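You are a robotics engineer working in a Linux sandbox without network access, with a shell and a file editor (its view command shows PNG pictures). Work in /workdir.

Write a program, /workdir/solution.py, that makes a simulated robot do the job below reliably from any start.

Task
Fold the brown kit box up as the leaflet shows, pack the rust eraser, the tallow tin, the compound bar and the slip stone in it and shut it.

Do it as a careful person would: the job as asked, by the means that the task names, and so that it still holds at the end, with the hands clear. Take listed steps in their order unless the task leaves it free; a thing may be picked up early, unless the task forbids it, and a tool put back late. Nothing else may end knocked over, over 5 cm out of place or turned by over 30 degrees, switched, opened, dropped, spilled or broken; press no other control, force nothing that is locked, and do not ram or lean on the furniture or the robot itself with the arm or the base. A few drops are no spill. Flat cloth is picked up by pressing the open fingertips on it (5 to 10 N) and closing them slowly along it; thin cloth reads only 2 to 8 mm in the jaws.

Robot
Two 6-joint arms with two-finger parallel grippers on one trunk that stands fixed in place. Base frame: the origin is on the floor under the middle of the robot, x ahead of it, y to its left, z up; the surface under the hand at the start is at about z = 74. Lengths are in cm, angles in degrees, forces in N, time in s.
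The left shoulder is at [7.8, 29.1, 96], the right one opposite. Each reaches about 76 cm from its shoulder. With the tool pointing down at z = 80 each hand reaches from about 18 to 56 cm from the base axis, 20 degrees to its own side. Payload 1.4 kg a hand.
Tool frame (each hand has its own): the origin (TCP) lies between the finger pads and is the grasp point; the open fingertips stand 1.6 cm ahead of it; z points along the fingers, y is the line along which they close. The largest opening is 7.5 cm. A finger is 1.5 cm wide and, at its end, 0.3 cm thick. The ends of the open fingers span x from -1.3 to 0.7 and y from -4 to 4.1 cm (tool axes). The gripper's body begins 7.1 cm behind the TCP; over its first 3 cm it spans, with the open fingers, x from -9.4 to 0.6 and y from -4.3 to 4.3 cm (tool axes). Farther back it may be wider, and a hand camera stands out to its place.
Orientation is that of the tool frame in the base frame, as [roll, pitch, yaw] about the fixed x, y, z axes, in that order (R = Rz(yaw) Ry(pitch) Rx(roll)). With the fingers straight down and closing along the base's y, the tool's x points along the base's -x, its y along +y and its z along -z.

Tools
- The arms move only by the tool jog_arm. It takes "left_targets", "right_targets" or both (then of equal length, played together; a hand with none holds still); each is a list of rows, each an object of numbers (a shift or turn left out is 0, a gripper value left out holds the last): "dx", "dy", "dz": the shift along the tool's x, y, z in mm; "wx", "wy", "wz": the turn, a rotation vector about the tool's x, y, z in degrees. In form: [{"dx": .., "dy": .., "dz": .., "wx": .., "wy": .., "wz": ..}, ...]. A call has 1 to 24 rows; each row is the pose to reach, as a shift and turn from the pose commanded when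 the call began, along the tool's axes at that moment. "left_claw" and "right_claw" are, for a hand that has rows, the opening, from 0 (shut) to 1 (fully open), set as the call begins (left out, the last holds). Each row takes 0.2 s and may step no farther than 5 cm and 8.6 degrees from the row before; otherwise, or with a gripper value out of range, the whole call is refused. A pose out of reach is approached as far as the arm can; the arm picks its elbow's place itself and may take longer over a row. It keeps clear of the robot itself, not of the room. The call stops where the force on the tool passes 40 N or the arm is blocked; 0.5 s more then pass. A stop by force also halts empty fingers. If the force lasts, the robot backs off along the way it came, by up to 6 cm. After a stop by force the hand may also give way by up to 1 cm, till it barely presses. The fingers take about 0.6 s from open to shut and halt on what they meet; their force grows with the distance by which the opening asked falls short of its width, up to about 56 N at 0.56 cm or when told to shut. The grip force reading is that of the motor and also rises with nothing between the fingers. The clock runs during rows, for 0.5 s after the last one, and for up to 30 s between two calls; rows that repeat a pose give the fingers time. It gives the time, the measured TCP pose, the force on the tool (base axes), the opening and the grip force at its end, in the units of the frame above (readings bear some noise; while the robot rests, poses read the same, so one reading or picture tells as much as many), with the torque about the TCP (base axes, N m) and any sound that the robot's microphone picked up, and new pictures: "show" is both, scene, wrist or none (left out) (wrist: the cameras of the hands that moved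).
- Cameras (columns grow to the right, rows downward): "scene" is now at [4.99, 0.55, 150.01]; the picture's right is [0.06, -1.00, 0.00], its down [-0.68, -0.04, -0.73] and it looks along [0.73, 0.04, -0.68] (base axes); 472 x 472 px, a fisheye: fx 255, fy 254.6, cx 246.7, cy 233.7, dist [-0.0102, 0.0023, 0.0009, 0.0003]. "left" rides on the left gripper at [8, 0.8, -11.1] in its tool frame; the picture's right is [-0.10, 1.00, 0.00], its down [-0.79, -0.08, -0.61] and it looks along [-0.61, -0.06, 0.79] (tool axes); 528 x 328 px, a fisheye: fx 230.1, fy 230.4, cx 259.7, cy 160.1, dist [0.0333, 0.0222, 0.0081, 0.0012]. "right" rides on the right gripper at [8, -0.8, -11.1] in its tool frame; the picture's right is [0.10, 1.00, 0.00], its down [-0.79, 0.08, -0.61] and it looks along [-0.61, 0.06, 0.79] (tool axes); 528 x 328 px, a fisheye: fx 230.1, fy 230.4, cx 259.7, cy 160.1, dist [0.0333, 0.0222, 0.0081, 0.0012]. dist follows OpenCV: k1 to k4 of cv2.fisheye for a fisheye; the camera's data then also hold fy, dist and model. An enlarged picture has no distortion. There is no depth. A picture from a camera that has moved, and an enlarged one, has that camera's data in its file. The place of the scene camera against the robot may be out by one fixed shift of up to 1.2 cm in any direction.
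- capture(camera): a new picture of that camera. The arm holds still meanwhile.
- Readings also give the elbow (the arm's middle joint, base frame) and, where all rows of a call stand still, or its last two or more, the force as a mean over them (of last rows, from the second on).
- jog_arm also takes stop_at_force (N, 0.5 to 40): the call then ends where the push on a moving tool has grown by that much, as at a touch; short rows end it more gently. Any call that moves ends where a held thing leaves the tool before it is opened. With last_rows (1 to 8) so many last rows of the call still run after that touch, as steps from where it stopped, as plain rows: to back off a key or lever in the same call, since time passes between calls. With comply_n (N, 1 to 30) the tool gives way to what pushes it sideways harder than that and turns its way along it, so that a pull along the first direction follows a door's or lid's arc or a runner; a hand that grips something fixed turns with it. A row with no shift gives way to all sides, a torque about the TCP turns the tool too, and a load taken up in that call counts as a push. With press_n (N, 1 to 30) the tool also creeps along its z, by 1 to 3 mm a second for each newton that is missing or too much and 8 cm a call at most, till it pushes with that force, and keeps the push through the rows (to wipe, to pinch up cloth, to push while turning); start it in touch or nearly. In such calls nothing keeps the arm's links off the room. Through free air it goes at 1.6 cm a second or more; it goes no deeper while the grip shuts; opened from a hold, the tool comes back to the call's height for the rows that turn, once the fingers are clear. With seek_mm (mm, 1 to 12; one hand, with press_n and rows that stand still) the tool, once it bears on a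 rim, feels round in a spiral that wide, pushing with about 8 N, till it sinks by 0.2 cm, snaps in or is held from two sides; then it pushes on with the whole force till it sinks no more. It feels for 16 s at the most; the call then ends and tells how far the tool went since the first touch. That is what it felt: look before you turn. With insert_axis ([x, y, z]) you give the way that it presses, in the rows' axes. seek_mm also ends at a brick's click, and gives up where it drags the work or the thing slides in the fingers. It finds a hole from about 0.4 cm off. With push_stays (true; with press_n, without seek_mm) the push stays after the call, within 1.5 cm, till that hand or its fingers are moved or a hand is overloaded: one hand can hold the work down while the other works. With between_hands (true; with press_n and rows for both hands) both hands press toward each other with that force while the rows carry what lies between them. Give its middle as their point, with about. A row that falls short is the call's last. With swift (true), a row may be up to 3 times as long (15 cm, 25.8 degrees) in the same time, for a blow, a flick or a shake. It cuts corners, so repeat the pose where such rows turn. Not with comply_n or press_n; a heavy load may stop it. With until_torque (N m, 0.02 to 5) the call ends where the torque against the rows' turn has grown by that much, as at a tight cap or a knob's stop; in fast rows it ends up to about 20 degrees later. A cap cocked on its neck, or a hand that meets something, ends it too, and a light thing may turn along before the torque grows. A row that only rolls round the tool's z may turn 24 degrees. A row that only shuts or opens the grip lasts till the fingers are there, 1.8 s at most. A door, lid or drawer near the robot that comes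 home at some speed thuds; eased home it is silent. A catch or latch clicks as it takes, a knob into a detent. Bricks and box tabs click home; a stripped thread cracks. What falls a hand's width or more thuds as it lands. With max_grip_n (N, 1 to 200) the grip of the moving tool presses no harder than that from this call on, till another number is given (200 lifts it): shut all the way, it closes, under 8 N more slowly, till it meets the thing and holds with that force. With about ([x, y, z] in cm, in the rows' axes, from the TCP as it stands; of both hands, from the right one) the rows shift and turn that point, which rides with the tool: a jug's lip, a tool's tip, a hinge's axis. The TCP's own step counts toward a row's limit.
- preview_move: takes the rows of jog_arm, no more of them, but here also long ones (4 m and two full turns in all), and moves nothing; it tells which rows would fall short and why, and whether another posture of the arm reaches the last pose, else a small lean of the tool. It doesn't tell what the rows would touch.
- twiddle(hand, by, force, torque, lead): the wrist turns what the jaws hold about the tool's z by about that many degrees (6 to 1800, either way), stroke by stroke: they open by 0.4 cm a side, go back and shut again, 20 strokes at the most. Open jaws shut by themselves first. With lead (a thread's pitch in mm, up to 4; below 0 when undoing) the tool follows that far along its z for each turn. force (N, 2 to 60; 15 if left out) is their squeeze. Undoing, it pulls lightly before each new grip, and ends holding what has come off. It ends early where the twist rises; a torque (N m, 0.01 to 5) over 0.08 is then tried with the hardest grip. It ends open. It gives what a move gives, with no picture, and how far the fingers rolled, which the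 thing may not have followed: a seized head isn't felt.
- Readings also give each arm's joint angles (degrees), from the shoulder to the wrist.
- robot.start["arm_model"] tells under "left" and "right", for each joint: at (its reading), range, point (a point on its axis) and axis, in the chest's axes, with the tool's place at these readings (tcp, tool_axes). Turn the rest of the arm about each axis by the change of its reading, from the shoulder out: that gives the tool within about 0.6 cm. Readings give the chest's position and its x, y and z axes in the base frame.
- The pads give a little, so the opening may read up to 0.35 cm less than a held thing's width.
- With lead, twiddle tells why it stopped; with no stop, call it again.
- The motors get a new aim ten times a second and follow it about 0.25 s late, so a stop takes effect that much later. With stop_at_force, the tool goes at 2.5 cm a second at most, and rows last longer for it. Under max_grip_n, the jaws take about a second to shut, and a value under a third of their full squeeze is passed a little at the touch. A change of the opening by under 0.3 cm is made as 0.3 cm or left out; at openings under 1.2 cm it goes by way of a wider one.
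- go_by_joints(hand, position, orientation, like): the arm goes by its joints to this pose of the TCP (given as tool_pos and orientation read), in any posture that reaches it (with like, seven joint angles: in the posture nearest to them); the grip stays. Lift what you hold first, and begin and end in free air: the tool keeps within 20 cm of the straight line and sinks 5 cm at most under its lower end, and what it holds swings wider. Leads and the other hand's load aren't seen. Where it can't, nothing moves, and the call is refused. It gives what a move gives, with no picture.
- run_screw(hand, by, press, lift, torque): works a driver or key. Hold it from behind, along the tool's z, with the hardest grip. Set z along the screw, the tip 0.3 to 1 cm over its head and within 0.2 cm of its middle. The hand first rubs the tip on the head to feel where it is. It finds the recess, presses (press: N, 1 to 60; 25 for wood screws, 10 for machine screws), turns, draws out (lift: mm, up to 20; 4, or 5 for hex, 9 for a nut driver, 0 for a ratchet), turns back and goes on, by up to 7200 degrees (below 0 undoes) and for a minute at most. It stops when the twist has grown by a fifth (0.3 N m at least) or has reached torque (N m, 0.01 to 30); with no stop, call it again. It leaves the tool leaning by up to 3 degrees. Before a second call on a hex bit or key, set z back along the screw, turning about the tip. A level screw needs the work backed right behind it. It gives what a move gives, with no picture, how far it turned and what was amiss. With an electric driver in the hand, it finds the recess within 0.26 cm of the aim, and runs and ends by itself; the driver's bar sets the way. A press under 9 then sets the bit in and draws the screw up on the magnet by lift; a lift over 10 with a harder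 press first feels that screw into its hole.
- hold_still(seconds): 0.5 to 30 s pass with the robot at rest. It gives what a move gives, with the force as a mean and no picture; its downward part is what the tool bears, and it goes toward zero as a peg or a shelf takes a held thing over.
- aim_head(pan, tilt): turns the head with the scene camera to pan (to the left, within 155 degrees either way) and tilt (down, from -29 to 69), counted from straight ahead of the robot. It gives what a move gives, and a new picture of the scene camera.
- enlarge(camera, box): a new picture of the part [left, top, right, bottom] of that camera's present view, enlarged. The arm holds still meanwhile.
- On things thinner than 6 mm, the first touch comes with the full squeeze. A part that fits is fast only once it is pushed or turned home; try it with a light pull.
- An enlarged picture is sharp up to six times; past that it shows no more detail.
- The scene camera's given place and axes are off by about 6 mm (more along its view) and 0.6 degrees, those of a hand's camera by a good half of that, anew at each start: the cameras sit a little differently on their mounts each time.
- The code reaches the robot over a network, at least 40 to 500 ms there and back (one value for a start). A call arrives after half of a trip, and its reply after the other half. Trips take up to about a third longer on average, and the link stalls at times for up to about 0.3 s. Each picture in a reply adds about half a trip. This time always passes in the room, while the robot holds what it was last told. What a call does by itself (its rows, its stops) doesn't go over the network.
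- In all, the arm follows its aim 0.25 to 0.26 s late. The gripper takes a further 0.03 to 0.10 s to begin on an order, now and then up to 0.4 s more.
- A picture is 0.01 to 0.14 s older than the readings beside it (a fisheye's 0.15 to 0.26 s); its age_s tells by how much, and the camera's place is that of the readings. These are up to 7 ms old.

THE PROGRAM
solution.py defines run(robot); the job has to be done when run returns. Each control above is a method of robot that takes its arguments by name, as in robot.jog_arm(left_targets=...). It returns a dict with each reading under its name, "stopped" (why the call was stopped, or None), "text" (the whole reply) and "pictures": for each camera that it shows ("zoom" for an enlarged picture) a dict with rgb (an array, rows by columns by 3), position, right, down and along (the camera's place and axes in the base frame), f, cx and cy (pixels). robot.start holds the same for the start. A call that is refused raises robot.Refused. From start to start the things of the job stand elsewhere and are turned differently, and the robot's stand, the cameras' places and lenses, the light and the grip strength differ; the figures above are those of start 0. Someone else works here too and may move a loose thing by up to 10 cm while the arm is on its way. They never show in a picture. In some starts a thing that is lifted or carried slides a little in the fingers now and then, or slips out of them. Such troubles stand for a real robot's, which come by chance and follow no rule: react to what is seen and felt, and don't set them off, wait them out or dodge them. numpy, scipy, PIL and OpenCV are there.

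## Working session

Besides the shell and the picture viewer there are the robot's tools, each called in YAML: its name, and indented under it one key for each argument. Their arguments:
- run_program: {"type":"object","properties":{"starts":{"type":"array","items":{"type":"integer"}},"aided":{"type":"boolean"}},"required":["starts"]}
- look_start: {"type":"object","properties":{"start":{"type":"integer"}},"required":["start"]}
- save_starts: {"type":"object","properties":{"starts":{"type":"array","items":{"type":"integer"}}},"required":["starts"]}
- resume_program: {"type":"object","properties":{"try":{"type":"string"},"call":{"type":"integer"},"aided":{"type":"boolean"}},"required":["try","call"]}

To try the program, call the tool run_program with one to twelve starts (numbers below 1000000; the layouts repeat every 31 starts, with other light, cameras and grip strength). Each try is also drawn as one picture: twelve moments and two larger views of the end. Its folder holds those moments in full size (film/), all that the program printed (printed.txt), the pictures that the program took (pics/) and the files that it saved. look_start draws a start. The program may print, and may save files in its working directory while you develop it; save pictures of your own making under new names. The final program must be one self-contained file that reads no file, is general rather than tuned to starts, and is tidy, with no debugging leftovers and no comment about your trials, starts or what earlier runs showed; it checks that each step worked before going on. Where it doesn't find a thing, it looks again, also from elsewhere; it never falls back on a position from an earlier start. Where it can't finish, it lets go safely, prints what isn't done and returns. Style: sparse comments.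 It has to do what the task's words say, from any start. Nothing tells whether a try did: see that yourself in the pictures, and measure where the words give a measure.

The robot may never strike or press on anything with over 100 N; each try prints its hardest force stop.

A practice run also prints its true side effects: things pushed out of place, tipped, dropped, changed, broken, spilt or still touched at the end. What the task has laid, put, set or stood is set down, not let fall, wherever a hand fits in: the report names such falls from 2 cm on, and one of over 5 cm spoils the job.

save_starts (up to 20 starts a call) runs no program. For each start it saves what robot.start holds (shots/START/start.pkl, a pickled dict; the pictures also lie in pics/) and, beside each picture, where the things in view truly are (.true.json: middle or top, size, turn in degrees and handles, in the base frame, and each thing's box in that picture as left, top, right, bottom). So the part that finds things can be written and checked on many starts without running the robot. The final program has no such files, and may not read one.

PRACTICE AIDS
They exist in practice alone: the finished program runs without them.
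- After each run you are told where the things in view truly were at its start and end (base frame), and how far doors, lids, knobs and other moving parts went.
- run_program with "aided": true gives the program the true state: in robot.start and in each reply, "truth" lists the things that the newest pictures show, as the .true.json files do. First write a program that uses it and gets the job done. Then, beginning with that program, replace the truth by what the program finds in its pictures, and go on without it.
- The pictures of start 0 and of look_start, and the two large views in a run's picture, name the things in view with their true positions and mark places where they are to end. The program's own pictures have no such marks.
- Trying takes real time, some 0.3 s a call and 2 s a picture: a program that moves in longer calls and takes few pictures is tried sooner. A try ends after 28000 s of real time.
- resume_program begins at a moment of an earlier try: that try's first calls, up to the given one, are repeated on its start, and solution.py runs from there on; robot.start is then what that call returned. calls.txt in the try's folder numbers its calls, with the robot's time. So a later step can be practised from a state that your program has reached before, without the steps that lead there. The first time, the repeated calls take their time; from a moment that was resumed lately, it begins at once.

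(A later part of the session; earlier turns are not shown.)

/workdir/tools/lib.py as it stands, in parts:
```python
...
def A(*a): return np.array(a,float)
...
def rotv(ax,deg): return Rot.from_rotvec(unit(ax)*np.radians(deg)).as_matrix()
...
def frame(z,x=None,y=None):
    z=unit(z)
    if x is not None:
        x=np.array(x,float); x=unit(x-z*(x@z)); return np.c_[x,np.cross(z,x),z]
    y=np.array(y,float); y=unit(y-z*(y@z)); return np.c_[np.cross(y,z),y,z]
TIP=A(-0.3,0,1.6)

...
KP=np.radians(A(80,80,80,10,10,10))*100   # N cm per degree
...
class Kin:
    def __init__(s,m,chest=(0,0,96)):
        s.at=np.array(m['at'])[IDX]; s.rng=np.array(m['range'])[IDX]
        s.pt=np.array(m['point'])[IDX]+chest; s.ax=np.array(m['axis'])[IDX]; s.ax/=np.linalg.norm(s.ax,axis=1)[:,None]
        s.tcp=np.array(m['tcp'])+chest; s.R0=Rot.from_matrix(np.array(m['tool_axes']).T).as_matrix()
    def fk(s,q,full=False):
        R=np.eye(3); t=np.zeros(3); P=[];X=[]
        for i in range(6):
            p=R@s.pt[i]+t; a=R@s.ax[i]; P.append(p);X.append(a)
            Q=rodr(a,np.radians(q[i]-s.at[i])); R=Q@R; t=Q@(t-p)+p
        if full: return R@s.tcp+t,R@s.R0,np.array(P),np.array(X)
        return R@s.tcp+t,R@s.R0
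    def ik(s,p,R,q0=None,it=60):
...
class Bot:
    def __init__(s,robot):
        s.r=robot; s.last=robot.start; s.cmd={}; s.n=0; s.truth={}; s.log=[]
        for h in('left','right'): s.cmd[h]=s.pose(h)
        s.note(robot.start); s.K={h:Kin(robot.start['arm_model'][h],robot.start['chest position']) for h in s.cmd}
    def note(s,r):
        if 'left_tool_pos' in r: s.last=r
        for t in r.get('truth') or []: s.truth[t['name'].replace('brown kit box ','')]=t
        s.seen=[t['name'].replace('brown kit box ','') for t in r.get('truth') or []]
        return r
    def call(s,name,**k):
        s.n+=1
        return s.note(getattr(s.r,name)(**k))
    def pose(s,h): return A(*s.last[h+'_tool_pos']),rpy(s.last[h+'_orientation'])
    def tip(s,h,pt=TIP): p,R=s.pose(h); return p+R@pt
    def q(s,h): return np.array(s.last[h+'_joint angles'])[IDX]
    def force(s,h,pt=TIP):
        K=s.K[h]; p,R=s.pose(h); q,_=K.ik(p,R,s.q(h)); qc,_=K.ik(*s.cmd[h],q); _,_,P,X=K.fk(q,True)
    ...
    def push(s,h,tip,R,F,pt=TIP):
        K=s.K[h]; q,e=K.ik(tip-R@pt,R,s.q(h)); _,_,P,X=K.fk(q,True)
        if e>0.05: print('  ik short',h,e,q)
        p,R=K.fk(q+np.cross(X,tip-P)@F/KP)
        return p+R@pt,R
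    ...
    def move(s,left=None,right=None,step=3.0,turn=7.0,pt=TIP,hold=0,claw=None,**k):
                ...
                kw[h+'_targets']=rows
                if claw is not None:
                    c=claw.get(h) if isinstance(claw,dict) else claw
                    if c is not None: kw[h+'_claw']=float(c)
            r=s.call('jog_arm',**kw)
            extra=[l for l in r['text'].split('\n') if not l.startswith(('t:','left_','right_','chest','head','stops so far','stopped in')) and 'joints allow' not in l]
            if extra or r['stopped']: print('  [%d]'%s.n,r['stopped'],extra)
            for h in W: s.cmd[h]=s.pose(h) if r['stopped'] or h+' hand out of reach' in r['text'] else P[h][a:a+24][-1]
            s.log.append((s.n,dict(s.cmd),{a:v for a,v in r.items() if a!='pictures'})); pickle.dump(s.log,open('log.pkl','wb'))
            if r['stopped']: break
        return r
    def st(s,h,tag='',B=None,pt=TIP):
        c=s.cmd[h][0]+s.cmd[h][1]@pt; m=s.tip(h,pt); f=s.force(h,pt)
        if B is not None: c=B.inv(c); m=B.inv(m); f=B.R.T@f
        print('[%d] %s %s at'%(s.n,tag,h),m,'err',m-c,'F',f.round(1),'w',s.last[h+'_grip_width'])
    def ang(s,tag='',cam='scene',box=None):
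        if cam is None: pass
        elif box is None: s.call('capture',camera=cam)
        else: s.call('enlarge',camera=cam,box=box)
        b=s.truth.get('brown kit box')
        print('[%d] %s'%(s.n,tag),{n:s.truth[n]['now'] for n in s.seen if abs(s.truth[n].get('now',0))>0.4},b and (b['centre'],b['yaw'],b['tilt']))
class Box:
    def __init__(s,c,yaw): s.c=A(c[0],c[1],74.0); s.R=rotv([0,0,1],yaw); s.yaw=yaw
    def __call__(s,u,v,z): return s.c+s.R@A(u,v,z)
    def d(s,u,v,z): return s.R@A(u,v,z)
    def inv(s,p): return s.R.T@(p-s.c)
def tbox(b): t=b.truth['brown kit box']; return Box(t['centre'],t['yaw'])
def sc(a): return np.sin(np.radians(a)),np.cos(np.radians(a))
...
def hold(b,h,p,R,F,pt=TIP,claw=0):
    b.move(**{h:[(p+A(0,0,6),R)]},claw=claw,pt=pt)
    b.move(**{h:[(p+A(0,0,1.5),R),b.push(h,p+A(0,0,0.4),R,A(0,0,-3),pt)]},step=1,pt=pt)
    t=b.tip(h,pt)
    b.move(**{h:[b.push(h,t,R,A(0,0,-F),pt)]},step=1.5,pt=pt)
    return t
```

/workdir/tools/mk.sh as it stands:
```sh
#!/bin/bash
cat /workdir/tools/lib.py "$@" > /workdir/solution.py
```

run_program:
  starts: [1]
  aided: true

```text
start 1: the program ran to its end; ended at 34 s after 19 calls; force stops 0; side effects: care box is still touched; picture: runs/015_start1/film.png
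truly, at the start (base frame, cm): brown kit box middle [43.0, -5.8, 74.1], turned 5.0 degrees; rust eraser middle [28.8, 29.8, 75.0], turned -16.0 degrees; brown kit box inside top [43.0, -5.7, 74.3], turned 5.0 degrees; tallow tin middle [32.6, -39.8, 75.0], turned 162.0 degrees; compound bar middle [45.7, 39.8, 75.0], turned -84.0 degrees; slip stone middle [56.1, -33.9, 74.9], turned 162.0 degrees; brown kit box left front ear middle [31.7, -18.2, 74.1], turned to -0.0 degrees (shut 90.0, open 0.0); brown kit box left side middle [30.7, -7.0, 74.1], turned to 0.0 degrees (shut 90.0, open 0.0); brown kit box left back ear middle [29.6, 4.2, 74.1], turned to 0.0 degrees (shut 90.0, open 0.0); brown kit box left lid wing middle [29.6, 15.7, 74.1], turned to 0.0 degrees (shut 90.0, open 0.0); brown kit box front wall middle [44.1, -17.2, 74.1], turned to -0.0 degrees (shut 90.0, open 0.0); brown kit box wall top middle [44.4, -20.3, 74.1], turned to -0.0 degrees (shut 90.0, open 0.0); brown kit box inner wall middle [44.7, -23.3, 74.1], turned to -0.0 degrees (shut 90.0, open 0.0); brown kit box back wall middle [41.9, 5.5, 74.1], turned to -0.0 degrees (shut 90.0, open 0.0); brown kit box lid middle [40.9, 16.4, 74.1], turned to 0.0 degrees (shut 90.0, open 0.0); brown kit box lid flap middle [39.9, 26.8, 74.1], turned to 0.0 degrees (shut 90.0, open 0.0)
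truly, at the end (base frame, cm): brown kit box middle [43.0, -5.8, 74.1], turned 5.0 degrees; rust eraser middle [28.8, 29.8, 75.0], turned -16.0 degrees; brown kit box inside top [43.0, -5.7, 74.3], turned 5.0 degrees; tallow tin middle [32.6, -39.8, 75.0], turned 162.0 degrees; compound bar middle [45.7, 39.8, 75.0], turned -84.0 degrees; slip stone middle [56.1, -33.9, 74.9], turned 162.0 degrees; brown kit box back wall middle [41.9, 5.5, 74.1], turned to 0.0 degrees (shut 90.0, open 0.0); brown kit box left side middle [30.7, -7.0, 74.1], turned to 0.0 degrees (shut 90.0, open 0.0); brown kit box inner wall middle [44.7, -23.3, 74.2], turned to 0.3 degrees (shut 90.0, open 0.0); brown kit box left back ear middle [29.6, 4.2, 74.2], turned to 0.0 degrees (shut 90.0, open 0.0); brown kit box right side middle [55.4, -4.7, 74.2], turned to 0.0 degrees (shut 90.0, open 0.0); brown kit box wall top middle [44.4, -20.3, 74.2], turned to 0.2 degrees (shut 90.0, open 0.0); brown kit box front wall middle [44.1, -17.2, 74.2], turned to 0.3 degrees (shut 90.0, open 0.0); brown kit box right back ear middle [54.3, 6.5, 74.2], turned to 0.0 degrees (shut 90.0, open 0.0); brown kit box left front ear middle [31.7, -18.2, 74.2], turned to -0.0 degrees (shut 90.0, open 0.0); brown kit box lid middle [40.9, 16.4, 74.2], turned to -0.0 degrees (shut 90.0, open 0.0)
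truly, parts that move: brown kit box left front ear turns from 90 (shut) to 0 (open) degrees: -0 at the start, -0 to -0 on the way, -0 at the end; brown kit box left side turns from 90 (shut) to 0 (open) degrees: 0 at the start, 0 to 0 on the way, 0 at the end; brown kit box left back ear turns from 90 (shut) to 0 (open) degrees: 0 at the start, 0 to 0 on the way, 0 at the end; brown kit box left lid wing turns from 90 (shut) to 0 (open) degrees: 0 at the start, 0 to 0 on the way, 0 at the end; brown kit box front wall turns from 90 (shut) to 0 (open) degrees: -0 at the start, -0 to 10.4 on the way, 0.3 at the end; brown kit box wall top turns from 90 (shut) to 0 (open) degrees: -0 at the start, -0 to 7.2 on the way, 0.2 at the end; brown kit box inner wall turns from 90 (shut) to 0 (open) degrees: -0 at the start, -0 to 6.4 on the way, 0.3 at the end; brown kit box back wall turns from 90 (shut) to 0 (open) degrees: -0 at the start, -0 to -0 on the way, 0 at the end
[4]  left at [-0.73  2.64  0.28] err [ 4.21 -5.74  6.12] F [  0.    0.2 -14.1] w 0.0
[7] down right at [ -0.31 -21.81   0.03] err [ 0.56 -0.08  0.71] F [ 0.1  0.1 -3.2] w 7.49
[8] in right at [ -0.3  -19.79   0.04] err [ 0.21 -2.26  0.61] F [ 0.2  4.  -3.3] w 7.49
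[9] 0 right at [ -0.29 -19.76   0.12] err [ 0.01 -2.44  0.04] F [ 0.3  4.5 -0.1] w 7.49
[9]  {} ([43.0, -5.8, 74.1], 5.0, 0)
[10] 4 right at [ -0.3  -19.76   0.62] err [-0.11 -2.5  -0.41] F [-0.   4.6  2.1] w 7.49
[10]  {'wall top': 0.6, 'front wall': 2.2} ([43.0, -5.8, 74.1], 5.0, 0)
[11] 8 right at [ -0.33 -19.69   1.31] err [-0.09 -2.54 -0.46] F [-0.4  4.7  2.1] w 7.49
[11]  {'inner wall': 1.7, 'wall top': 2.1, 'front wall': 4.0} ([43.0, -5.8, 74.1], 5.0, 0)
[12] 14 right at [ -0.29 -19.47   2.45] err [ 0.01 -2.57 -0.42] F [-0.6  4.7  1.8] w 7.49
[12]  {'inner wall': 4.2, 'wall top': 4.8, 'front wall': 6.9} ([43.0, -5.8, 74.1], 5.0, 0)
[13] 20 right at [ -0.29 -19.18   3.55] err [ 0.07 -2.61 -0.37] F [-0.6  4.8  1.5] w 7.49
[13]  {'inner wall': 6.4, 'wall top': 7.2, 'front wall': 10.4} ([43.0, -5.8, 74.1], 5.0, 0)
[14] 30 right at [ -0.56 -16.22   5.25] err [-0.12 -0.41 -0.33] F [-0.2  0.9  1.4] w 7.49
[14]  {} ([43.0, -5.8, 74.1], 5.0, 0)
[15] 40 right at [ -0.6  -15.04   6.8 ] err [-0.11 -0.22 -0.28] F [0.1 0.3 1.2] w 7.49
[15]  {} ([43.0, -5.8, 74.1], 5.0, 0)
[16] 50 right at [ -0.61 -13.73   8.04] err [-0.08 -0.09 -0.3 ] F [-0.2 -0.   1.1] w 7.49
[16]  {} ([43.0, -5.8, 74.1], 5.0, 0)
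[17] 60 right at [ -0.62 -12.4    9.12] err [-0.06 -0.12 -0.22] F [ 0. -0.  1.] w 7.49
[17]  {} ([43.0, -5.8, 74.1], 5.0, 0)
[19] rel {} ([43.0, -5.8, 74.1], 5.0, 0)
```

```bash
cd /workdir; cat > ex/e9.py <<'E'
def run(robot):
    b=Bot(robot); B=tbox(b)
    b.call('aim_head',pan=0,tilt=62); Z=[180,160,320,300]
    RL=frame(B.d(0.3,-0.45,-1),x=B.d(-0.2,1,0))
    t=hold(b,'left',B(-1,0,0.3),RL,5)
    b.move(left=[b.push('left',t,RL,B.d(6,0,-17))],step=1.5); b.st('left','',B)
    RR=frame(B.d(-0.1,0.15,-1),x=B.d(0,-1,0))
    sg=np.sign(RR[:,1]@B.d(1,0,0)); pt=TIP+A(0,3.75*sg,0)
    hold(b,'right',B(16.5,0,0),RR,4,pt,1); b.st('right','down',B,pt)
    z=B.inv(b.tip('right',pt))[2]
    b.move(right=[b.push('right',B(15.2,0,z),RR,B.d(-5,0,-3),pt)],pt=pt,step=0.6); b.st('right','in',B,pt)
    u,v,z=B.inv(b.tip('right',pt)); L=5.55
    for a in (0,6,12,18,25,35,45,60):
        s,c=sc(a); f=11; g=min(a*0.3,5)+(a>0)
        b.move(right=[b.push('right',B(u-L+L*c,v,z+L*s),RR,B.d(-f*c-g*s,0,-f*s+g*c-2*(a==0)),pt)],pt=pt,step=0.7,show='wrist'); b.st('right',a,B,pt); b.ang(cam=None)
        if a>10 and b.truth['right side']['now']<3: break
    t=b.tip('right',pt)
    b.move(right=[(t,RR),(t+B.d(3,0,3),RR)],pt=pt,step=1.5);b.ang('rel',cam='right')
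    b.call('hold_still',seconds=10); b.ang('rel',cam='right')
E
tools/mk.sh ex/e9.py
```

```text
(no output)
```

run_program:
  starts: [23]
  aided: true

```text
start 23: the program ran to its end; ended at 48 s after 21 calls; force stops 0; side effects: care box is still touched; picture: runs/016_start23/film.png
truly, at the start (base frame, cm): brown kit box middle [31.2, 0.9, 74.1], turned 0.0 degrees; rust eraser middle [47.7, 39.1, 75.0], turned 89.0 degrees; brown kit box inside top [31.2, 1.1, 74.3], turned 0.0 degrees; tallow tin middle [30.3, -30.5, 75.0], turned 103.0 degrees; compound bar middle [40.0, 46.4, 75.0], turned -150.0 degrees; slip stone middle [49.5, -24.9, 74.9], turned 87.0 degrees; brown kit box front wall middle [31.1, -10.5, 74.1], turned to -0.0 degrees (shut 90.0, open 0.0); brown kit box wall top middle [31.1, -13.6, 74.1], turned to -0.0 degrees (shut 90.0, open 0.0); brown kit box lid middle [31.3, 23.2, 74.1], turned to 0.0 degrees (shut 90.0, open 0.0); brown kit box inner wall middle [31.0, -16.7, 74.1], turned to -0.0 degrees (shut 90.0, open 0.0); brown kit box back wall middle [31.3, 12.3, 74.1], turned to -0.0 degrees (shut 90.0, open 0.0); brown kit box right lid wing middle [42.7, 23.5, 74.1], turned to 0.0 degrees (shut 90.0, open 0.0); brown kit box right front ear middle [43.5, -10.4, 74.1], turned to -0.0 degrees (shut 90.0, open 0.0); brown kit box lid flap middle [31.4, 33.7, 74.1], turned to 0.0 degrees (shut 90.0, open 0.0); brown kit box left front ear middle [18.7, -10.3, 74.1], turned to -0.0 degrees (shut 90.0, open 0.0); brown kit box left lid wing middle [20.0, 23.7, 74.1], turned to 0.0 degrees (shut 90.0, open 0.0)
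truly, at the end (base frame, cm): brown kit box middle [31.0, 0.9, 74.1], turned -1.0 degrees; rust eraser middle [47.7, 39.1, 75.0], turned 89.0 degrees; brown kit box inside top [31.0, 1.0, 74.3], turned -1.0 degrees; tallow tin middle [30.3, -30.5, 75.0], turned 103.0 degrees; compound bar middle [40.0, 46.4, 75.0], turned -150.0 degrees; slip stone middle [49.5, -24.9, 74.9], turned 87.0 degrees; brown kit box right side middle [43.1, 0.6, 75.4], turned to 27.3 degrees (shut 90.0, open 0.0); brown kit box back wall middle [31.2, 12.3, 74.1], turned to 0.0 degrees (shut 90.0, open 0.0); brown kit box left side middle [18.6, 1.1, 74.2], turned to 0.1 degrees (shut 90.0, open 0.0); brown kit box right front ear middle [42.9, -10.6, 75.4], turned to -0.0 degrees (shut 90.0, open 0.0); brown kit box front wall middle [30.8, -10.6, 74.2], turned to 0.1 degrees (shut 90.0, open 0.0); brown kit box left back ear middle [18.8, 12.4, 74.2], turned to 0.0 degrees (shut 90.0, open 0.0); brown kit box right back ear middle [43.3, 11.9, 75.4], turned to 0.0 degrees (shut 90.0, open 0.0); brown kit box left front ear middle [18.4, -10.1, 74.2], turned to -0.0 degrees (shut 90.0, open 0.0); brown kit box wall top middle [30.7, -13.7, 74.2], turned to -0.0 degrees (shut 90.0, open 0.0); brown kit box inner wall middle [30.6, -16.7, 74.2], turned to -0.0 degrees (shut 90.0, open 0.0)
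truly, parts that move: brown kit box front wall turns from 90 (shut) to 0 (open) degrees: -0 at the start, -0 to 0.1 on the way, 0.1 at the end; brown kit box wall top turns from 90 (shut) to 0 (open) degrees: -0 at the start, -0 to -0 on the way, -0 at the end; brown kit box lid turns from 90 (shut) to 0 (open) degrees: 0 at the start, 0 to 0 on the way, 0 at the end; brown kit box inner wall turns from 90 (shut) to 0 (open) degrees: -0 at the start, -0 to -0 on the way, -0 at the end; brown kit box back wall turns from 90 (shut) to 0 (open) degrees: -0 at the start, -0 to 0.1 on the way, 0 at the end; brown kit box right lid wing turns from 90 (shut) to 0 (open) degrees: 0 at the start, 0 to 0 on the way, 0 at the end; brown kit box right front ear turns from 90 (shut) to 0 (open) degrees: -0 at the start, -0 to -0 on the way, -0 at the end; brown kit box lid flap turns from 90 (shut) to 0 (open) degrees: 0 at the start, 0 to 0 on the way, 0 at the end
[5]  left at [-1.46  0.91  0.61] err [ 1.37 -4.45  2.92] F [  5.6  -0.1 -16.3] w 0.0
[8] down right at [16.33 -0.34  0.71] err [0.88 0.47 1.63] F [-0.1 -0.2 -4.8] w 7.5
[9] in right at [14.89  0.12  0.74] err [4.38 1.22 1.89] F [-4.6 -0.5 -3.6] w 7.5
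[10] 0 right at [14.55  0.3   0.65] err [8.85 2.14 1.64] F [-10.6  -0.7  -2. ] w 7.5
[10]  {} ([31.2, 0.9, 74.1], 0.0, 0)
[11] 6 right at [14.64  0.29  1.04] err [8.31 1.61 0.34] F [-11.   -0.5   2.6] w 7.5
[11]  {'right side': 2.6} ([31.2, 0.9, 74.1], 0.0, 0)
[12] 12 right at [14.53  0.27  1.89] err [8.51 1.57 0.42] F [-11.3  -0.5   2.1] w 7.5
[12]  {'right side': 11.2} ([31.2, 0.9, 74.1], -1.0, 0)
[13] 18 right at [14.28  0.16  2.3 ] err [8.81 1.53 0.2 ] F [-11.9  -0.4   2.6] w 7.5
[13]  {'right side': 15.2} ([31.0, 0.9, 74.1], -1.0, 0)
[14] 25 right at [14.03  0.08  2.73] err [9.21 1.67 0.39] F [-12.   -0.2   2.2] w 7.5
[14]  {'right side': 21.0} ([31.0, 0.9, 74.1], -1.0, 0)
[15] 35 right at [13.5   0.06  3.71] err [9.49 1.93 1.11] F [-12.   -0.2  -0.9] w 7.5
[15]  {'right side': 32.4} ([31.0, 0.9, 74.1], -1.0, 0)
[16] 45 right at [12.86  0.11  4.48] err [9.5  2.19 1.7 ] F [-11.6  -0.1  -3. ] w 7.5
[16]  {'right side': 43.0} ([31.0, 0.9, 74.1], -1.0, 0)
[17] 60 right at [11.8   0.06  5.27] err [9.06 2.36 2.39] F [-10.1   0.3  -5. ] w 7.5
[17]  {'right side': 57.8} ([31.0, 0.9, 74.1], -1.0, 0)
[19] rel {'right side': 27.3} ([31.0, 0.9, 74.1], -1.0, 0)
[21] rel {'right side': 27.3} ([31.0, 0.9, 74.1], -1.0, 0)
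```

```bash
cd /workdir; cat > ex/e10.py <<'E'
def run(robot):
    b=Bot(robot); B=tbox(b)
    b.call('aim_head',pan=0,tilt=62); Z=[180,160,320,300]
    RL=frame(B.d(0.3,-0.45,-1),x=B.d(-0.2,1,0))
    t=hold(b,'left',B(-5,1,0.3),RL,5)
    b.move(left=[b.push('left',t,RL,B.d(6,0,-17))],step=1.5)
    RR=frame(B.d(-0.1,0.15,-1),x=B.d(0,-1,0))
    sg=np.sign(RR[:,1]@B.d(1,0,0)); pt=TIP+A(0,3.75*sg,0)
    hold(b,'right',B(16.5,0,0),RR,4,pt,1)
    z=B.inv(b.tip('right',pt))[2]
    b.move(right=[b.push('right',B(15.2,0,z),RR,B.d(-5,0,-3),pt)],pt=pt,step=0.6)
    u,v,z=B.inv(b.tip('right',pt)); L=5.55; W=[]
    for a in (0,6,12,18,25,35,45):
        s,c=sc(a); f=11; g=min(a*0.3,5)+(a>0)
        W.append(b.push('right',B(u-L+L*c,v,z+L*s),RR,B.d(-f*c-g*s,0,-f*s+g*c-2*(a==0)),pt))
    b.move(right=W,pt=pt,step=1,show='wrist'); b.ang(cam=None)
    t=b.tip('right',pt)
    b.move(right=[(t,RR),(t+B.d(3,0,1),RR)],pt=pt,step=1.5);b.ang('rel',cam='right')
    b.move(left=[b.push('left',b.tip('left'),RL,B.d(2,0,-17))],step=1.5)
    u0=u-L
    b.move(right=[(B(u+1.5,v,z+0.3),RR)],pt=pt,step=1.5)
    def P(a,r,g):
        s,c=sc(a); return b.push('right',B(u0+r*c+0.3*s,v,z+r*s),RR,B.d(-g*s,0,g*c),pt)
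    def Q(a):
        if a<=70:
            s,c=sc(a); return b.push('right',B(u0+L*c,v,z+max(0.3,L*s-1.2)),RR,B.d(-4,0,3*c),pt)
        return P(a,4.2,5)
    for top in (60,75,90,105,120,135,150):
        b.move(right=[Q(a) for a in range(15,top+1,15)],pt=pt,step=1.2,show='wrist'); b.st('right',top,B,pt); b.ang(cam=None)
        b.move(right=[(B(u0+5*sc(a)[1],v,z+4.5*sc(a)[0]),RR) for a in range(top,89,-15)]+[(B(u+1.5,v,z+4),RR),(B(u+1.5,v,z+0.5),RR)],pt=pt,step=1.5,show='wrist');b.ang('rel',cam=None)
E
tools/mk.sh ex/e10.py
```

```text
(no output)
```

run_program:
  starts: [23]
  aided: true

```text
start 23: the program ran to its end; ended at 83 s after 28 calls; force stops 0; side effects: care box is still touched; picture: runs/017_start23/film.png
truly, at the start (base frame, cm): brown kit box middle [31.2, 0.9, 74.1], turned 0.0 degrees; rust eraser middle [47.7, 39.1, 75.0], turned 89.0 degrees; brown kit box inside top [31.2, 1.1, 74.3], turned 0.0 degrees; tallow tin middle [30.3, -30.5, 75.0], turned 103.0 degrees; compound bar middle [40.0, 46.4, 75.0], turned -150.0 degrees; slip stone middle [49.5, -24.9, 74.9], turned 87.0 degrees; brown kit box front wall middle [31.1, -10.5, 74.1], turned to -0.0 degrees (shut 90.0, open 0.0); brown kit box wall top middle [31.1, -13.6, 74.1], turned to -0.0 degrees (shut 90.0, open 0.0); brown kit box lid middle [31.3, 23.2, 74.1], turned to 0.0 degrees (shut 90.0, open 0.0); brown kit box inner wall middle [31.0, -16.7, 74.1], turned to -0.0 degrees (shut 90.0, open 0.0); brown kit box back wall middle [31.3, 12.3, 74.1], turned to -0.0 degrees (shut 90.0, open 0.0); brown kit box right lid wing middle [42.7, 23.5, 74.1], turned to 0.0 degrees (shut 90.0, open 0.0); brown kit box right front ear middle [43.5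, -10.4, 74.1], turned to -0.0 degrees (shut 90.0, open 0.0); brown kit box lid flap middle [31.4, 33.7, 74.1], turned to 0.0 degrees (shut 90.0, open 0.0); brown kit box left front ear middle [18.7, -10.3, 74.1], turned to -0.0 degrees (shut 90.0, open 0.0); brown kit box left lid wing middle [20.0, 23.7, 74.1], turned to 0.0 degrees (shut 90.0, open 0.0)
truly, at the end (base frame, cm): brown kit box middle [30.4, 0.5, 74.1], turned -4.0 degrees; rust eraser middle [47.7, 39.1, 75.0], turned 89.0 degrees; brown kit box inside top [30.4, 0.7, 74.3], turned -4.0 degrees; tallow tin middle [30.3, -30.5, 75.0], turned 103.0 degrees; compound bar middle [40.0, 46.4, 75.0], turned -150.0 degrees; slip stone middle [49.5, -24.9, 74.9], turned 87.0 degrees; brown kit box right side middle [40.9, -0.2, 76.8], turned to 70.9 degrees (shut 90.0, open 0.0); brown kit box left side middle [18.0, 1.4, 74.2], turned to 0.1 degrees (shut 90.0, open 0.0); brown kit box left back ear middle [18.8, 12.6, 74.2], turned to 0.1 degrees (shut 90.0, open 0.0); brown kit box back wall middle [31.2, 11.9, 74.1], turned to 0.1 degrees (shut 90.0, open 0.0); brown kit box right front ear middle [40.2, -11.4, 76.7], turned to -1.2 degrees (shut 90.0, open 0.0); brown kit box right back ear middle [41.8, 11.0, 76.7], turned to -1.2 degrees (shut 90.0, open 0.0); brown kit box left front ear middle [17.3, -9.8, 74.2], turned to -0.0 degrees (shut 90.0, open 0.0); brown kit box front wall middle [29.6, -10.9, 74.2], turned to 0.2 degrees (shut 90.0, open 0.0); brown kit box wall top middle [29.4, -14.0, 74.2], turned to -0.0 degrees (shut 90.0, open 0.0); brown kit box lid middle [32.0, 22.8, 74.2], turned to -0.1 degrees (shut 90.0, open 0.0)
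truly, parts that move: brown kit box front wall turns from 90 (shut) to 0 (open) degrees: -0 at the start, -0 to 0.7 on the way, 0.2 at the end; brown kit box wall top turns from 90 (shut) to 0 (open) degrees: -0 at the start, -0 to -0 on the way, -0 at the end; brown kit box lid turns from 90 (shut) to 0 (open) degrees: 0 at the start, -0.1 to 0 on the way, -0.1 at the end; brown kit box inner wall turns from 90 (shut) to 0 (open) degrees: -0 at the start, -0 to -0 on the way, -0 at the end; brown kit box back wall turns from 90 (shut) to 0 (open) degrees: -0 at the start, -0 to 0.1 on the way, 0.1 at the end; brown kit box right lid wing turns from 90 (shut) to 0 (open) degrees: 0 at the start, 0 to 0 on the way, 0 at the end; brown kit box right front ear turns from 90 (shut) to 0 (open) degrees: -0 at the start, -1.7 to -0 on the way, -1.2 at the end; brown kit box lid flap turns from 90 (shut) to 0 (open) degrees: 0 at the start, 0 to 0 on the way, 0 at the end
[10]  {'right side': 38.3, 'front wall': 0.7} ([30.4, 0.5, 74.1], -4.0, 0)
[12] rel {'right side': 15.4, 'front wall': 0.7} ([30.4, 0.5, 74.1], -4.0, 0)
[15] 60 right at [11.97 -0.05  3.94] err [ 2.66  0.16 -0.25] F [-4.   0.   2.8] w 7.5
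[15]  {'right side': 50.8, 'front wall': 0.7} ([30.4, 0.5, 74.1], -4.0, 0)
[16] rel {'right side': 22.6, 'front wall': 0.7} ([30.4, 0.5, 74.1], -4.0, 0)
[17] 75 right at [9.83 0.13 4.32] err [ 2.56  0.54 -0.16] F [-3.5 -0.2  2.6] w 7.5
[17]  {'right side': 74.9, 'front wall': 0.7} ([30.4, 0.5, 74.1], -4.0, 0)
[18] rel {'right side': 36.6, 'front wall': 0.7} ([30.4, 0.5, 74.1], -4.0, 0)
[19] 90 right at [9.16 0.13 3.94] err [ 3.31  0.75 -0.28] F [-4.8 -0.4  3.6] w 7.5
[19]  {'right side': 80.6, 'front wall': 0.7} ([30.4, 0.5, 74.1], -4.0, 0)
[20] rel {'right side': 41.3, 'front wall': 0.7} ([30.4, 0.5, 74.1], -4.0, 0)
[21] 105 right at [8.43 0.1  3.9 ] err [3.76 0.91 0.17] F [-5.2 -0.6  2.1] w 7.5
[21]  {'right side': 93.4, 'front wall': 0.7} ([30.4, 0.5, 74.1], -4.0, 0)
[22] rel {'right side': 47.1, 'front wall': 0.6} ([30.4, 0.5, 74.1], -4.0, 0)
[23] 120 right at [7.78 0.21 3.9 ] err [3.98 1.14 0.86] F [-4.9 -0.4 -0.1] w 7.5
[23]  {'right side': 105.2, 'front wall': 0.6} ([30.4, 0.5, 74.1], -4.0, 0)
[24] rel {'right side': 53.6, 'front wall': 0.6} ([30.4, 0.5, 74.1], -4.0, 0)
[25] 135 right at [6.95 0.26 3.65] err [3.66 1.23 1.46] F [-3.9 -0.1 -2.7] w 7.5
[25]  {'right side': 120.5, 'front wall': 0.6} ([30.4, 0.5, 74.1], -4.0, 0)
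[26] rel {'right side': 61.9, 'front wall': 0.6} ([30.4, 0.5, 74.1], -4.0, 0)
[27] 150 right at [6.21 0.14 3.14] err [3.03 1.07 1.9 ] F [-2.4  0.4 -4.9] w 7.5
[27]  {'right side': 135.5, 'right front ear': -1.7, 'right back ear': -1.7} ([30.4, 0.5, 74.1], -4.0, 0)
[28] rel {'right side': 70.9, 'right front ear': -1.2, 'right back ear': -1.2} ([30.4, 0.5, 74.1], -4.0, 0)
```

```bash
cd /workdir; cat > tools/off.py <<'E'
import sys; sys.path.insert(0,'/workdir/tools')
exec(open('/workdir/tools/lib.py').read())
_s=pickle.load(open('/workdir/shots/0/start.pkl','rb'))
K={h:Kin(_s['arm_model'][h],_s['chest position']) for h in ('left','right')}
def chk(h,tip,R,F=None,pt=TIP,tag=''):
    k=K[h]; q,e=k.ik(tip-R@pt,R); _,_,P,X=k.fk(q,True)
    qc=q if F is None else q+np.cross(X,tip-P)@F/KP
    print(tag,h,tip.round(0),'e %.1f'%e,q.round(0),'cmd',qc.round(0) if F is not None else '')
E
python3 - <<'E'
exec(open('/workdir/tools/off.py').read())
print(K['right'].rng.T, K['left'].rng.T)
for xc,yc in ((35,0),(43,0),(43,-8)):
  B=Box((xc,yc),0)
  for lu,lv in ((0,0.3),(0.2,0.4),(0.35,0.5)):
    R=frame(B.d(lu,lv,-1),x=B.d(0,-1,0)); sg=np.sign(R[:,1]@B.d(1,0,0))
    chk('right',B(15.2,0,0),R,B.d(-10,0,0),TIP+A(0,3.75*sg,0),'far %g %g'%(lu,lv))
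  for lu,lv in ((0,0.3),(0.15,0.4)):
    R=frame(B.d(lu,lv,-1),x=B.d(0,-1,0)); sg=np.sign(R[:,1]@B.d(-1,0,0))
    chk('right',B(-15.2,0,0),R,B.d(10,0,0),TIP+A(0,3.75*sg,0),'near %g %g'%(lu,lv))
  R=frame(B.d(0,0.7,-1),x=B.d(0,-1,0))
  for u in (15,-15): chk('right',B(u,-13,3),R,tag='ear')
  for u in (15,-15): chk('left',B(u,13,3),frame(B.d(0,-0.7,-1),x=B.d(0,1,0)),tag='ear')
E
```

```text
[[-148.  -88.    2.  -88.    2. -118.]
 [ 173.  118.  175.   88.  178.  118.]] [[-148.  -88.    2.  -88.    2. -118.]
 [ 173.  118.  175.   88.  178.  118.]]
far 0 0.3 right [50.  0. 74.] e 0.0 [ 35.  60.  65.  45.  76. -53.] cmd [ 38.  61.  67.  57.  70. -51.]
far 0.2 0.4 right [50.  0. 74.] e 0.0 [ 36.  51.  88.  20.  79. -54.] cmd [ 39.  52.  90.  31.  73. -52.]
far 0.35 0.5 right [50.  0. 74.] e 0.0 [ 37.  47. 100.   2.  81. -55.] cmd [ 39.  49. 103.  12.  75. -53.]
near 0 0.3 right [20.  0. 74.] e 0.0 [ 59.  30. 123.  13.  81. -30.] cmd [ 56.  29. 121.   5.  90. -33.]
near 0.15 0.4 right [20.  0. 74.] e 0.0 [ 61.  25. 133.  -0.  87. -30.] cmd [ 59.  24. 131.  -7.  96. -32.]
ear right [ 50. -13.  77.] e 0.0 [ 13.  48.  84.  39.  56. -75.] cmd 
ear right [ 20. -13.  77.] e 0.0 [ 35.  -3. 164.  -3.  62. -49.] cmd 
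ear left [50. 13. 77.] e 0.0 [ 13.  48.  84.  39.  56. -75.] cmd 
ear left [20. 13. 77.] e 0.0 [ 35.  -3. 164.  -3.  62. -49.] cmd 
far 0 0.3 right [58.  0. 74.] e 1.6 [ 31.  79.  27.  64.  76. -58.] cmd [ 33.  80.  29.  77.  70. -56.]
far 0.2 0.4 right [58.  0. 74.] e 0.0 [ 31.  66.  57.  36.  77. -59.] cmd [ 33.  67.  59.  48.  72. -56.]
far 0.35 0.5 right [58.  0. 74.] e 0.0 [ 31.  59.  76.  16.  78. -60.] cmd [ 33.  61.  78.  27.  73. -58.]
near 0 0.3 right [28.  0. 74.] e 0.0 [ 48.  38. 108.  21.  79. -40.] cmd [ 46.  37. 106.  11.  87. -43.]
near 0.15 0.4 right [28.  0. 74.] e 0.0 [ 50.  32. 120.   6.  82. -40.] cmd [ 48.  31. 118.  -3.  91. -43.]
ear right [ 58. -13.  77.] e 0.0 [ 11.  71.  40.  62.  56. -77.] cmd 
ear right [ 28. -13.  77.] e 0.0 [ 24.  12. 146.   6.  58. -61.] cmd 
ear left [58. 13. 77.] e 0.0 [ 11.  71.  40.  62.  56. -77.] cmd 
ear left [28. 13. 77.] e 0.0 [ 24.  12. 146.   6.  58. -61.] cmd 
far 0 0.3 right [58. -8. 74.] e 0.0 [ 23.  71.  43.  59.  75. -66.] cmd [ 25.  73.  45.  73.  70. -64.]
far 0.2 0.4 right [58. -8. 74.] e 0.0 [ 23.  57.  75.  29.  75. -66.] cmd [ 25.  59.  77.  42.  70. -64.]
far 0.35 0.5 right [58. -8. 74.] e 0.0 [ 23.  53.  89.  11.  74. -68.] cmd [ 24.  54.  92.  23.  70. -66.]
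near 0 0.3 right [28. -8. 74.] e 0.0 [ 39.  29. 123.  16.  77. -50.] cmd [ 37.  28. 121.   5.  84. -52.]
near 0.15 0.4 right [28. -8. 74.] e 0.0 [ 40.  23. 135.   2.  79. -50.] cmd [ 38.  22. 132. -10.  86. -52.]
ear right [ 58. -21.  77.] e 0.0 [  2.  70.  41.  67.  55. -87.] cmd 
ear right [ 28. -21.  77.] e 0.0 [  5.  10. 147.  19.  55. -84.] cmd 
ear left [58.  5. 77.] e 0.0 [ 19.  84.  14.  69.  57. -67.] cmd 
ear left [28.  5. 77.] e 0.0 [ 39.  18. 139.  -0.  64. -45.] cmd 
```

```bash
cd /workdir; cut -c1-150 runs/017_start23/calls.txt | head -8; tail -2 runs/017_start23/calls.txt | cut -c1-150; ls runs/017_start23
python3 - <<'E'
s=open('tools/lib.py').read()
s=s.replace("""        s.note(robot.start); s.K={h:Kin(robot.start['arm_model'][h],robot.start['chest position']) for h in s.cmd}""",
"""        s.note(robot.start); s.K={h:Kin(robot.start.get('arm_model',RES.get('model'))[h],robot.start['chest position']) for h in s.cmd}
        if 'cmd' in RES:
            s.cmd={h:(np.array(v[0]),np.array(v[1])) for h,v in RES['cmd'].items()}; s.n=RES['n']; s.truth={**RES['truth'],**s.truth}""")
s=s.replace("""        s.n+=1
        return s.note(getattr(s.r,name)(**k))""","""        s.n+=1
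        return s.note(getattr(s.r,name)(**k))
    def mark(s,tag):
        print('MARK',tag,s.n)
        pickle.dump(dict(n=s.n,cmd={h:(v[0].tolist(),v[1].tolist()) for h,v in s.cmd.items()},truth=s.truth),open('mark_%s.pkl'%tag,'wb'))""")
s=s.replace("            s.log.append((s.n,dict(s.cmd),{a:v for a,v in r.items() if a!='pictures'})); pickle.dump(s.log,open('log.pkl','wb'))\n","")
s=s.replace("""    def __init__(s,c,yaw): s.c=A(c[0],c[1],74.0); s.R=rotv([0,0,1],yaw); s.yaw=yaw""",
"""    def __init__(s,c,yaw):
        s.c=A(c[0],c[1],74.0); s.R=rotv([0,0,1],yaw); s.yaw=yaw; s.front,s.back='right','left'
        if s.R[0,0]<0: s.R[:,0]*=-1; s.front,s.back='left','right'""")
s=s.replace("TIP=A(-0.3,0,1.6)","TIP=A(-0.3,0,1.6); RES={}")
s=s.replace("{n:s.truth[n]['now'] for n in s.seen if abs(s.truth[n].get('now',0))>0.4}","{n:round(s.truth[n]['now']) for n in sorted(s.seen) if abs(s.truth[n].get('now',0))>1.5}")
open('tools/lib.py','w').write(s)
E
cat > tools/mk.py <<'E'
#!/usr/bin/env python3
# mk.py files... [@run:mark]
import sys,pickle,glob
src=open('/workdir/tools/lib.py').read()
for a in sys.argv[1:]:
    if a[0]=='@':
        r,m=a[1:].split(':'); d=glob.glob('/workdir/runs/%s*'%r)[0]
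        res=pickle.load(open(d+'/mark_%s.pkl'%m,'rb')); res['model']=pickle.load(open('/workdir/shots/0/start.pkl','rb'))['arm_model']
        src+='\nRES=%r\n'%res; print(d.split('/')[-1],res['n'])
    else: src+=open(a).read()
open('/workdir/solution.py','w').write(src)
E
chmod +x tools/mk.py
cat > ex/st.py <<'E'
HINGE=9.64; WALL=5.55
def lean(B,h,lu,lv):
    s=1 if h==B.front else -1
    return frame(B.d(lu,s*lv,-1),x=B.d(0,-s,0))
def finger(R,d): return TIP+A(0,3.75*np.sign(R[:,1]@d),0)
def go(b,h,p,R,pt=TIP,claw=None,z=86):
    c=b.cmd[h][0]+b.cmd[h][1]@pt
    W=[(A(c[0],c[1],max(z,c[2])),None),(A(p[0],p[1],max(z,p[2])),R),(p,R)]
    return b.move(**{h:W},pt=pt,claw=claw,step=4.5,turn=8)
def touch(b,h,p,R,F=3,pt=TIP,claw=None):
    go(b,h,p+A(0,0,2),R,pt,claw)
    b.move(**{h:[b.push(h,p+A(0,0,0.3),R,A(0,0,-F),pt)]},step=1,pt=pt)
    return b.tip(h,pt)
def press(b,h,t,R,F,pt=TIP): b.move(**{h:[b.push(h,t,R,F,pt)]},step=1.5,pt=pt)
def leave(b,h,pt=TIP,up=10,d=(0,0,0)):
    t=b.tip(h,pt); R=b.pose(h)[1]
    b.move(**{h:[(t,R),(t+A(0,0,up)+d,R)]},pt=pt,step=2.5)
def away(b,B,h):
    s=-1 if h==B.front else 1
    go(b,h,B(0,s*26,16),lean(B,h,0,0.2))
def side(b,sg):
    B=tbox(b); f,k=B.front,B.back
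    RK=lean(B,k,0.25,0.55)
    t=touch(b,k,B(-sg*4,1,0.3),RK,4,claw=0)
    press(b,k,t,RK,B.d(sg*5,0,-18))
    v=B.inv(b.tip(k))[1]
    R=lean(B,f,0.2*(sg>0),0.4); pt=finger(R,B.d(sg,0,0))
    t=touch(b,f,B(sg*16.7,v,0),R,4,pt,1); z=B.inv(t)[2]
    b.move(**{f:[b.push(f,B(sg*15.2,v,z),R,B.d(-sg*5,0,-3),pt)]},pt=pt,step=0.6); b.st(f,'in',B,pt)
    u,v,z=B.inv(b.tip(f,pt)); u0=sg*u-WALL
    def arc(a,r,along,across,v,pt,dz=0):
        s,c=sc(a); return b.push(f,B(sg*(u0+r*c),v,z+r*s+dz),R,B.d(sg*(-along*c-across*s),0,-along*s+across*c),pt)
    b.move(**{f:[arc(a,WALL,10,min(a*0.3+1,6) if a else -2,v,pt) for a in (0,6,12,18,25,35,45,55,65)]},pt=pt,step=1,show='wrist'); b.ang('lift',None)
    press(b,k,t:=b.tip(k),RK,B.d(sg*2,0,-15))
    t=b.tip(f,pt); b.move(**{f:[(t,R),(t+B.d(sg*4,0,0.5),R)]},pt=pt,step=1.5)
    R=lean(B,f,0.1*(sg>0),0.6); v=-3
    b.move(**{f:[(B(sg*(u0+WALL+1.5),v,z+4),R)]},claw=0)
    W=[(B(sg*(u0+WALL+1.5),v,z+0.6),R),(B(sg*(u0+WALL),v,z+0.7),R),arc(45,WALL,0,4,v,TIP,-1.3),arc(65,WALL,0,5,v,TIP,-1.2)]
    W+=[arc(a,4.3,0,6,v,TIP) for a in (90,110,130,150,165)]+[arc(180,4.3,0,10,v,TIP,0.6)]
    b.move(**{f:W},step=1.2,show='wrist'); b.st(f,'flat',B); b.ang('flat',None)
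    b.move(**{f:[arc(a,4.6,0,2,v,TIP) for a in (165,140,115,90)]+[(B(sg*(u0+2),v,z+5),R),(B(sg*(u0+2),v,z+9),R)]},step=1.5)
    leave(b,k); b.ang('side')
def ear(b,su,sv):
    B=tbox(b); h,k=(B.front,B.back) if sv<0 else (B.back,B.front)
    RK=lean(B,k,0.2,0.55)
    t=touch(b,k,B(0,-sv*2,0.3),RK,4,claw=0); press(b,k,t,RK,A(0,0,-12))
    R=lean(B,h,0.1*(su>0),0.7); pt=finger(R,B.d(-su,0,0))
    def P(a,r=4.0,z=3.0): s,c=sc(a); return (B(su*(HINGE-r*s),sv*(8.32+r*c),z),R)
    go(b,h,P(-35,5)[0],R,pt,1)
    b.move(**{h:[P(a) for a in (0,25,50,70,90,110,130)]},pt=pt,step=1,show='wrist'); b.st(h,'ear',B,pt); b.ang('swept',None)
    b.move(**{h:[(B(su*(HINGE-0.2),sv*4.5,3.0),R)]*3},claw=0,step=1,max_grip_n=15,show='wrist'); b.st(h,'ear',B); b.ang('pinched',None)
    b.move(**{h:[(B(su*(HINGE-1.5),sv*4.5,4.5),R),(B(su*(HINGE-1.5),sv*6,9),R)]},claw=1,step=1)
    leave(b,k); b.ang('ear')
E
cat > ex/e11.py <<'E'
def run(robot):
    b=Bot(robot)
    b.call('aim_head',pan=0,tilt=62)
    side(b,1); side(b,-1); b.mark('sides')
    ear(b,1,-1); b.mark('ear1')
E
tools/mk.py ex/st.py ex/e11.py
```

```text
1 1.4 s aim_head
2 5.1 s jog_arm
3 7.6 s jog_arm
4 8.8 s jog_arm
5 10.4 s jog_arm
6 14.1 s jog_arm
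7 16.6 s jog_arm
8 17.6 s jog_arm
27 78.6 s jog_arm
28 82.5 s jog_arm
calls.txt
film
film.png
log.pkl
pics
printed.txt
solution.py
```

run_program:
  starts: [1]
  aided: true

```text
start 1: the program crashed; ended at 11 s after 7 calls; force stops 0; side effects: none; picture: runs/018_start1/film.png
truly, at the start (base frame, cm): brown kit box middle [43.0, -5.8, 74.1], turned 5.0 degrees; rust eraser middle [28.8, 29.8, 75.0], turned -16.0 degrees; brown kit box inside top [43.0, -5.7, 74.3], turned 5.0 degrees; tallow tin middle [32.6, -39.8, 75.0], turned 162.0 degrees; compound bar middle [45.7, 39.8, 75.0], turned -84.0 degrees; slip stone middle [56.1, -33.9, 74.9], turned 162.0 degrees; brown kit box left front ear middle [31.7, -18.2, 74.1], turned to -0.0 degrees (shut 90.0, open 0.0); brown kit box left side middle [30.7, -7.0, 74.1], turned to 0.0 degrees (shut 90.0, open 0.0); brown kit box left back ear middle [29.6, 4.2, 74.1], turned to 0.0 degrees (shut 90.0, open 0.0); brown kit box left lid wing middle [29.6, 15.7, 74.1], turned to 0.0 degrees (shut 90.0, open 0.0); brown kit box front wall middle [44.1, -17.2, 74.1], turned to -0.0 degrees (shut 90.0, open 0.0); brown kit box wall top middle [44.4, -20.3, 74.1], turned to -0.0 degrees (shut 90.0, open 0.0); brown kit box inner wall middle [44.7, -23.3, 74.1], turned to -0.0 degrees (shut 90.0, open 0.0); brown kit box back wall middle [41.9, 5.5, 74.1], turned to -0.0 degrees (shut 90.0, open 0.0); brown kit box lid middle [40.9, 16.4, 74.1], turned to 0.0 degrees (shut 90.0, open 0.0); brown kit box lid flap middle [39.9, 26.8, 74.1], turned to 0.0 degrees (shut 90.0, open 0.0)
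truly, at the end (base frame, cm): brown kit box middle [43.0, -5.8, 74.1], turned 5.0 degrees; rust eraser middle [28.8, 29.8, 75.0], turned -16.0 degrees; brown kit box inside top [43.0, -5.7, 74.3], turned 5.0 degrees; tallow tin middle [32.6, -39.8, 75.0], turned 162.0 degrees; compound bar middle [45.7, 39.8, 75.0], turned -84.0 degrees; slip stone middle [56.1, -33.9, 74.9], turned 162.0 degrees; brown kit box left side middle [30.7, -7.0, 74.1], turned to 0.0 degrees (shut 90.0, open 0.0); brown kit box back wall middle [41.9, 5.5, 74.1], turned to -0.0 degrees (shut 90.0, open 0.0); brown kit box left back ear middle [29.6, 4.2, 74.1], turned to 0.0 degrees (shut 90.0, open 0.0); brown kit box front wall middle [44.1, -17.2, 74.1], turned to -0.0 degrees (shut 90.0, open 0.0); brown kit box left front ear middle [31.7, -18.2, 74.1], turned to -0.0 degrees (shut 90.0, open 0.0); brown kit box right side middle [55.4, -4.7, 74.1], turned to 0.0 degrees (shut 90.0, open 0.0); brown kit box wall top middle [44.4, -20.3, 74.1], turned to -0.0 degrees (shut 90.0, open 0.0); brown kit box right back ear middle [54.3, 6.5, 74.1], turned to 0.0 degrees (shut 90.0, open 0.0); brown kit box lid middle [40.9, 16.4, 74.1], turned to 0.0 degrees (shut 90.0, open 0.0); brown kit box inner wall middle [44.7, -23.3, 74.1], turned to -0.0 degrees (shut 90.0, open 0.0)
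truly, parts that move: brown kit box left front ear turns from 90 (shut) to 0 (open) degrees: -0 at the start, -0 to -0 on the way, -0 at the end; brown kit box left side turns from 90 (shut) to 0 (open) degrees: 0 at the start, 0 to 0 on the way, 0 at the end; brown kit box left back ear turns from 90 (shut) to 0 (open) degrees: 0 at the start, 0 to 0 on the way, 0 at the end; brown kit box left lid wing turns from 90 (shut) to 0 (open) degrees: 0 at the start, 0 to 0 on the way, 0 at the end; brown kit box front wall turns from 90 (shut) to 0 (open) degrees: -0 at the start, -0 to -0 on the way, -0 at the end; brown kit box wall top turns from 90 (shut) to 0 (open) degrees: -0 at the start, -0 to -0 on the way, -0 at the end; brown kit box inner wall turns from 90 (shut) to 0 (open) degrees: -0 at the start, -0 to -0 on the way, -0 at the end; brown kit box back wall turns from 90 (shut) to 0 (open) degrees: -0 at the start, -0 to -0 on the way, -0 at the end
  [2] None ['left hand out of reach, approached as far as the arm can: row 14 (row 14: the arm would meet the other arm; short by 3.4 cm and 1.0 degrees)']
  [3] None ['left hand out of reach, approached as far as the arm can: row 1 (row 1: the arm would meet the other arm; short by 1.0 cm and 0.0 degrees)']
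  [4] None ['left hand out of reach, approached as far as the arm can: row 1 (row 1: the arm would meet the other arm; short by 1.2 cm and 2.0 degrees)']
  [5] None ['right hand out of reach, approached as far as the arm can: row 2 (row 2: the arm would meet the other arm; short by 2.0 cm and 8.0 degrees)']
  [6] None ['right hand out of reach, approached as far as the arm can: row 1 (row 1: the arm would meet the other arm; short by 0.6 cm and 2.0 degrees)']
Traceback (most recent call last):
  File "solution.py", line 201, in run
    side(b,1); side(b,-1); b.mark('sides')
    ~~~~^^^^^
  File "solution.py", line 172, in side
    t=touch(b,f,B(sg*16.7,v,0),R,4,pt,1); z=B.inv(t)[2]
  File "solution.py", line 156, in touch
    b.move(**{h:[b.push(h,p+A(0,0,0.3),R,A(0,0,-F),pt)]},step=1,pt=pt)
    ~~~~~~^^^^^^^^^^^^^^^^^^^^^^^^^^^^^^^^^^^^^^^^^^^^^^^^^^^^^^^^^^^^
  File "solution.py", line 112, in move
    r=s.call('jog_arm',**kw)
  File "solution.py", line 61, in call
    return s.note(getattr(s.r,name)(**k))
                  ~~~~~~~~~~~~~~~~~^^^^^
Refused: row 1 steps farther than a row can; nothing moved
```

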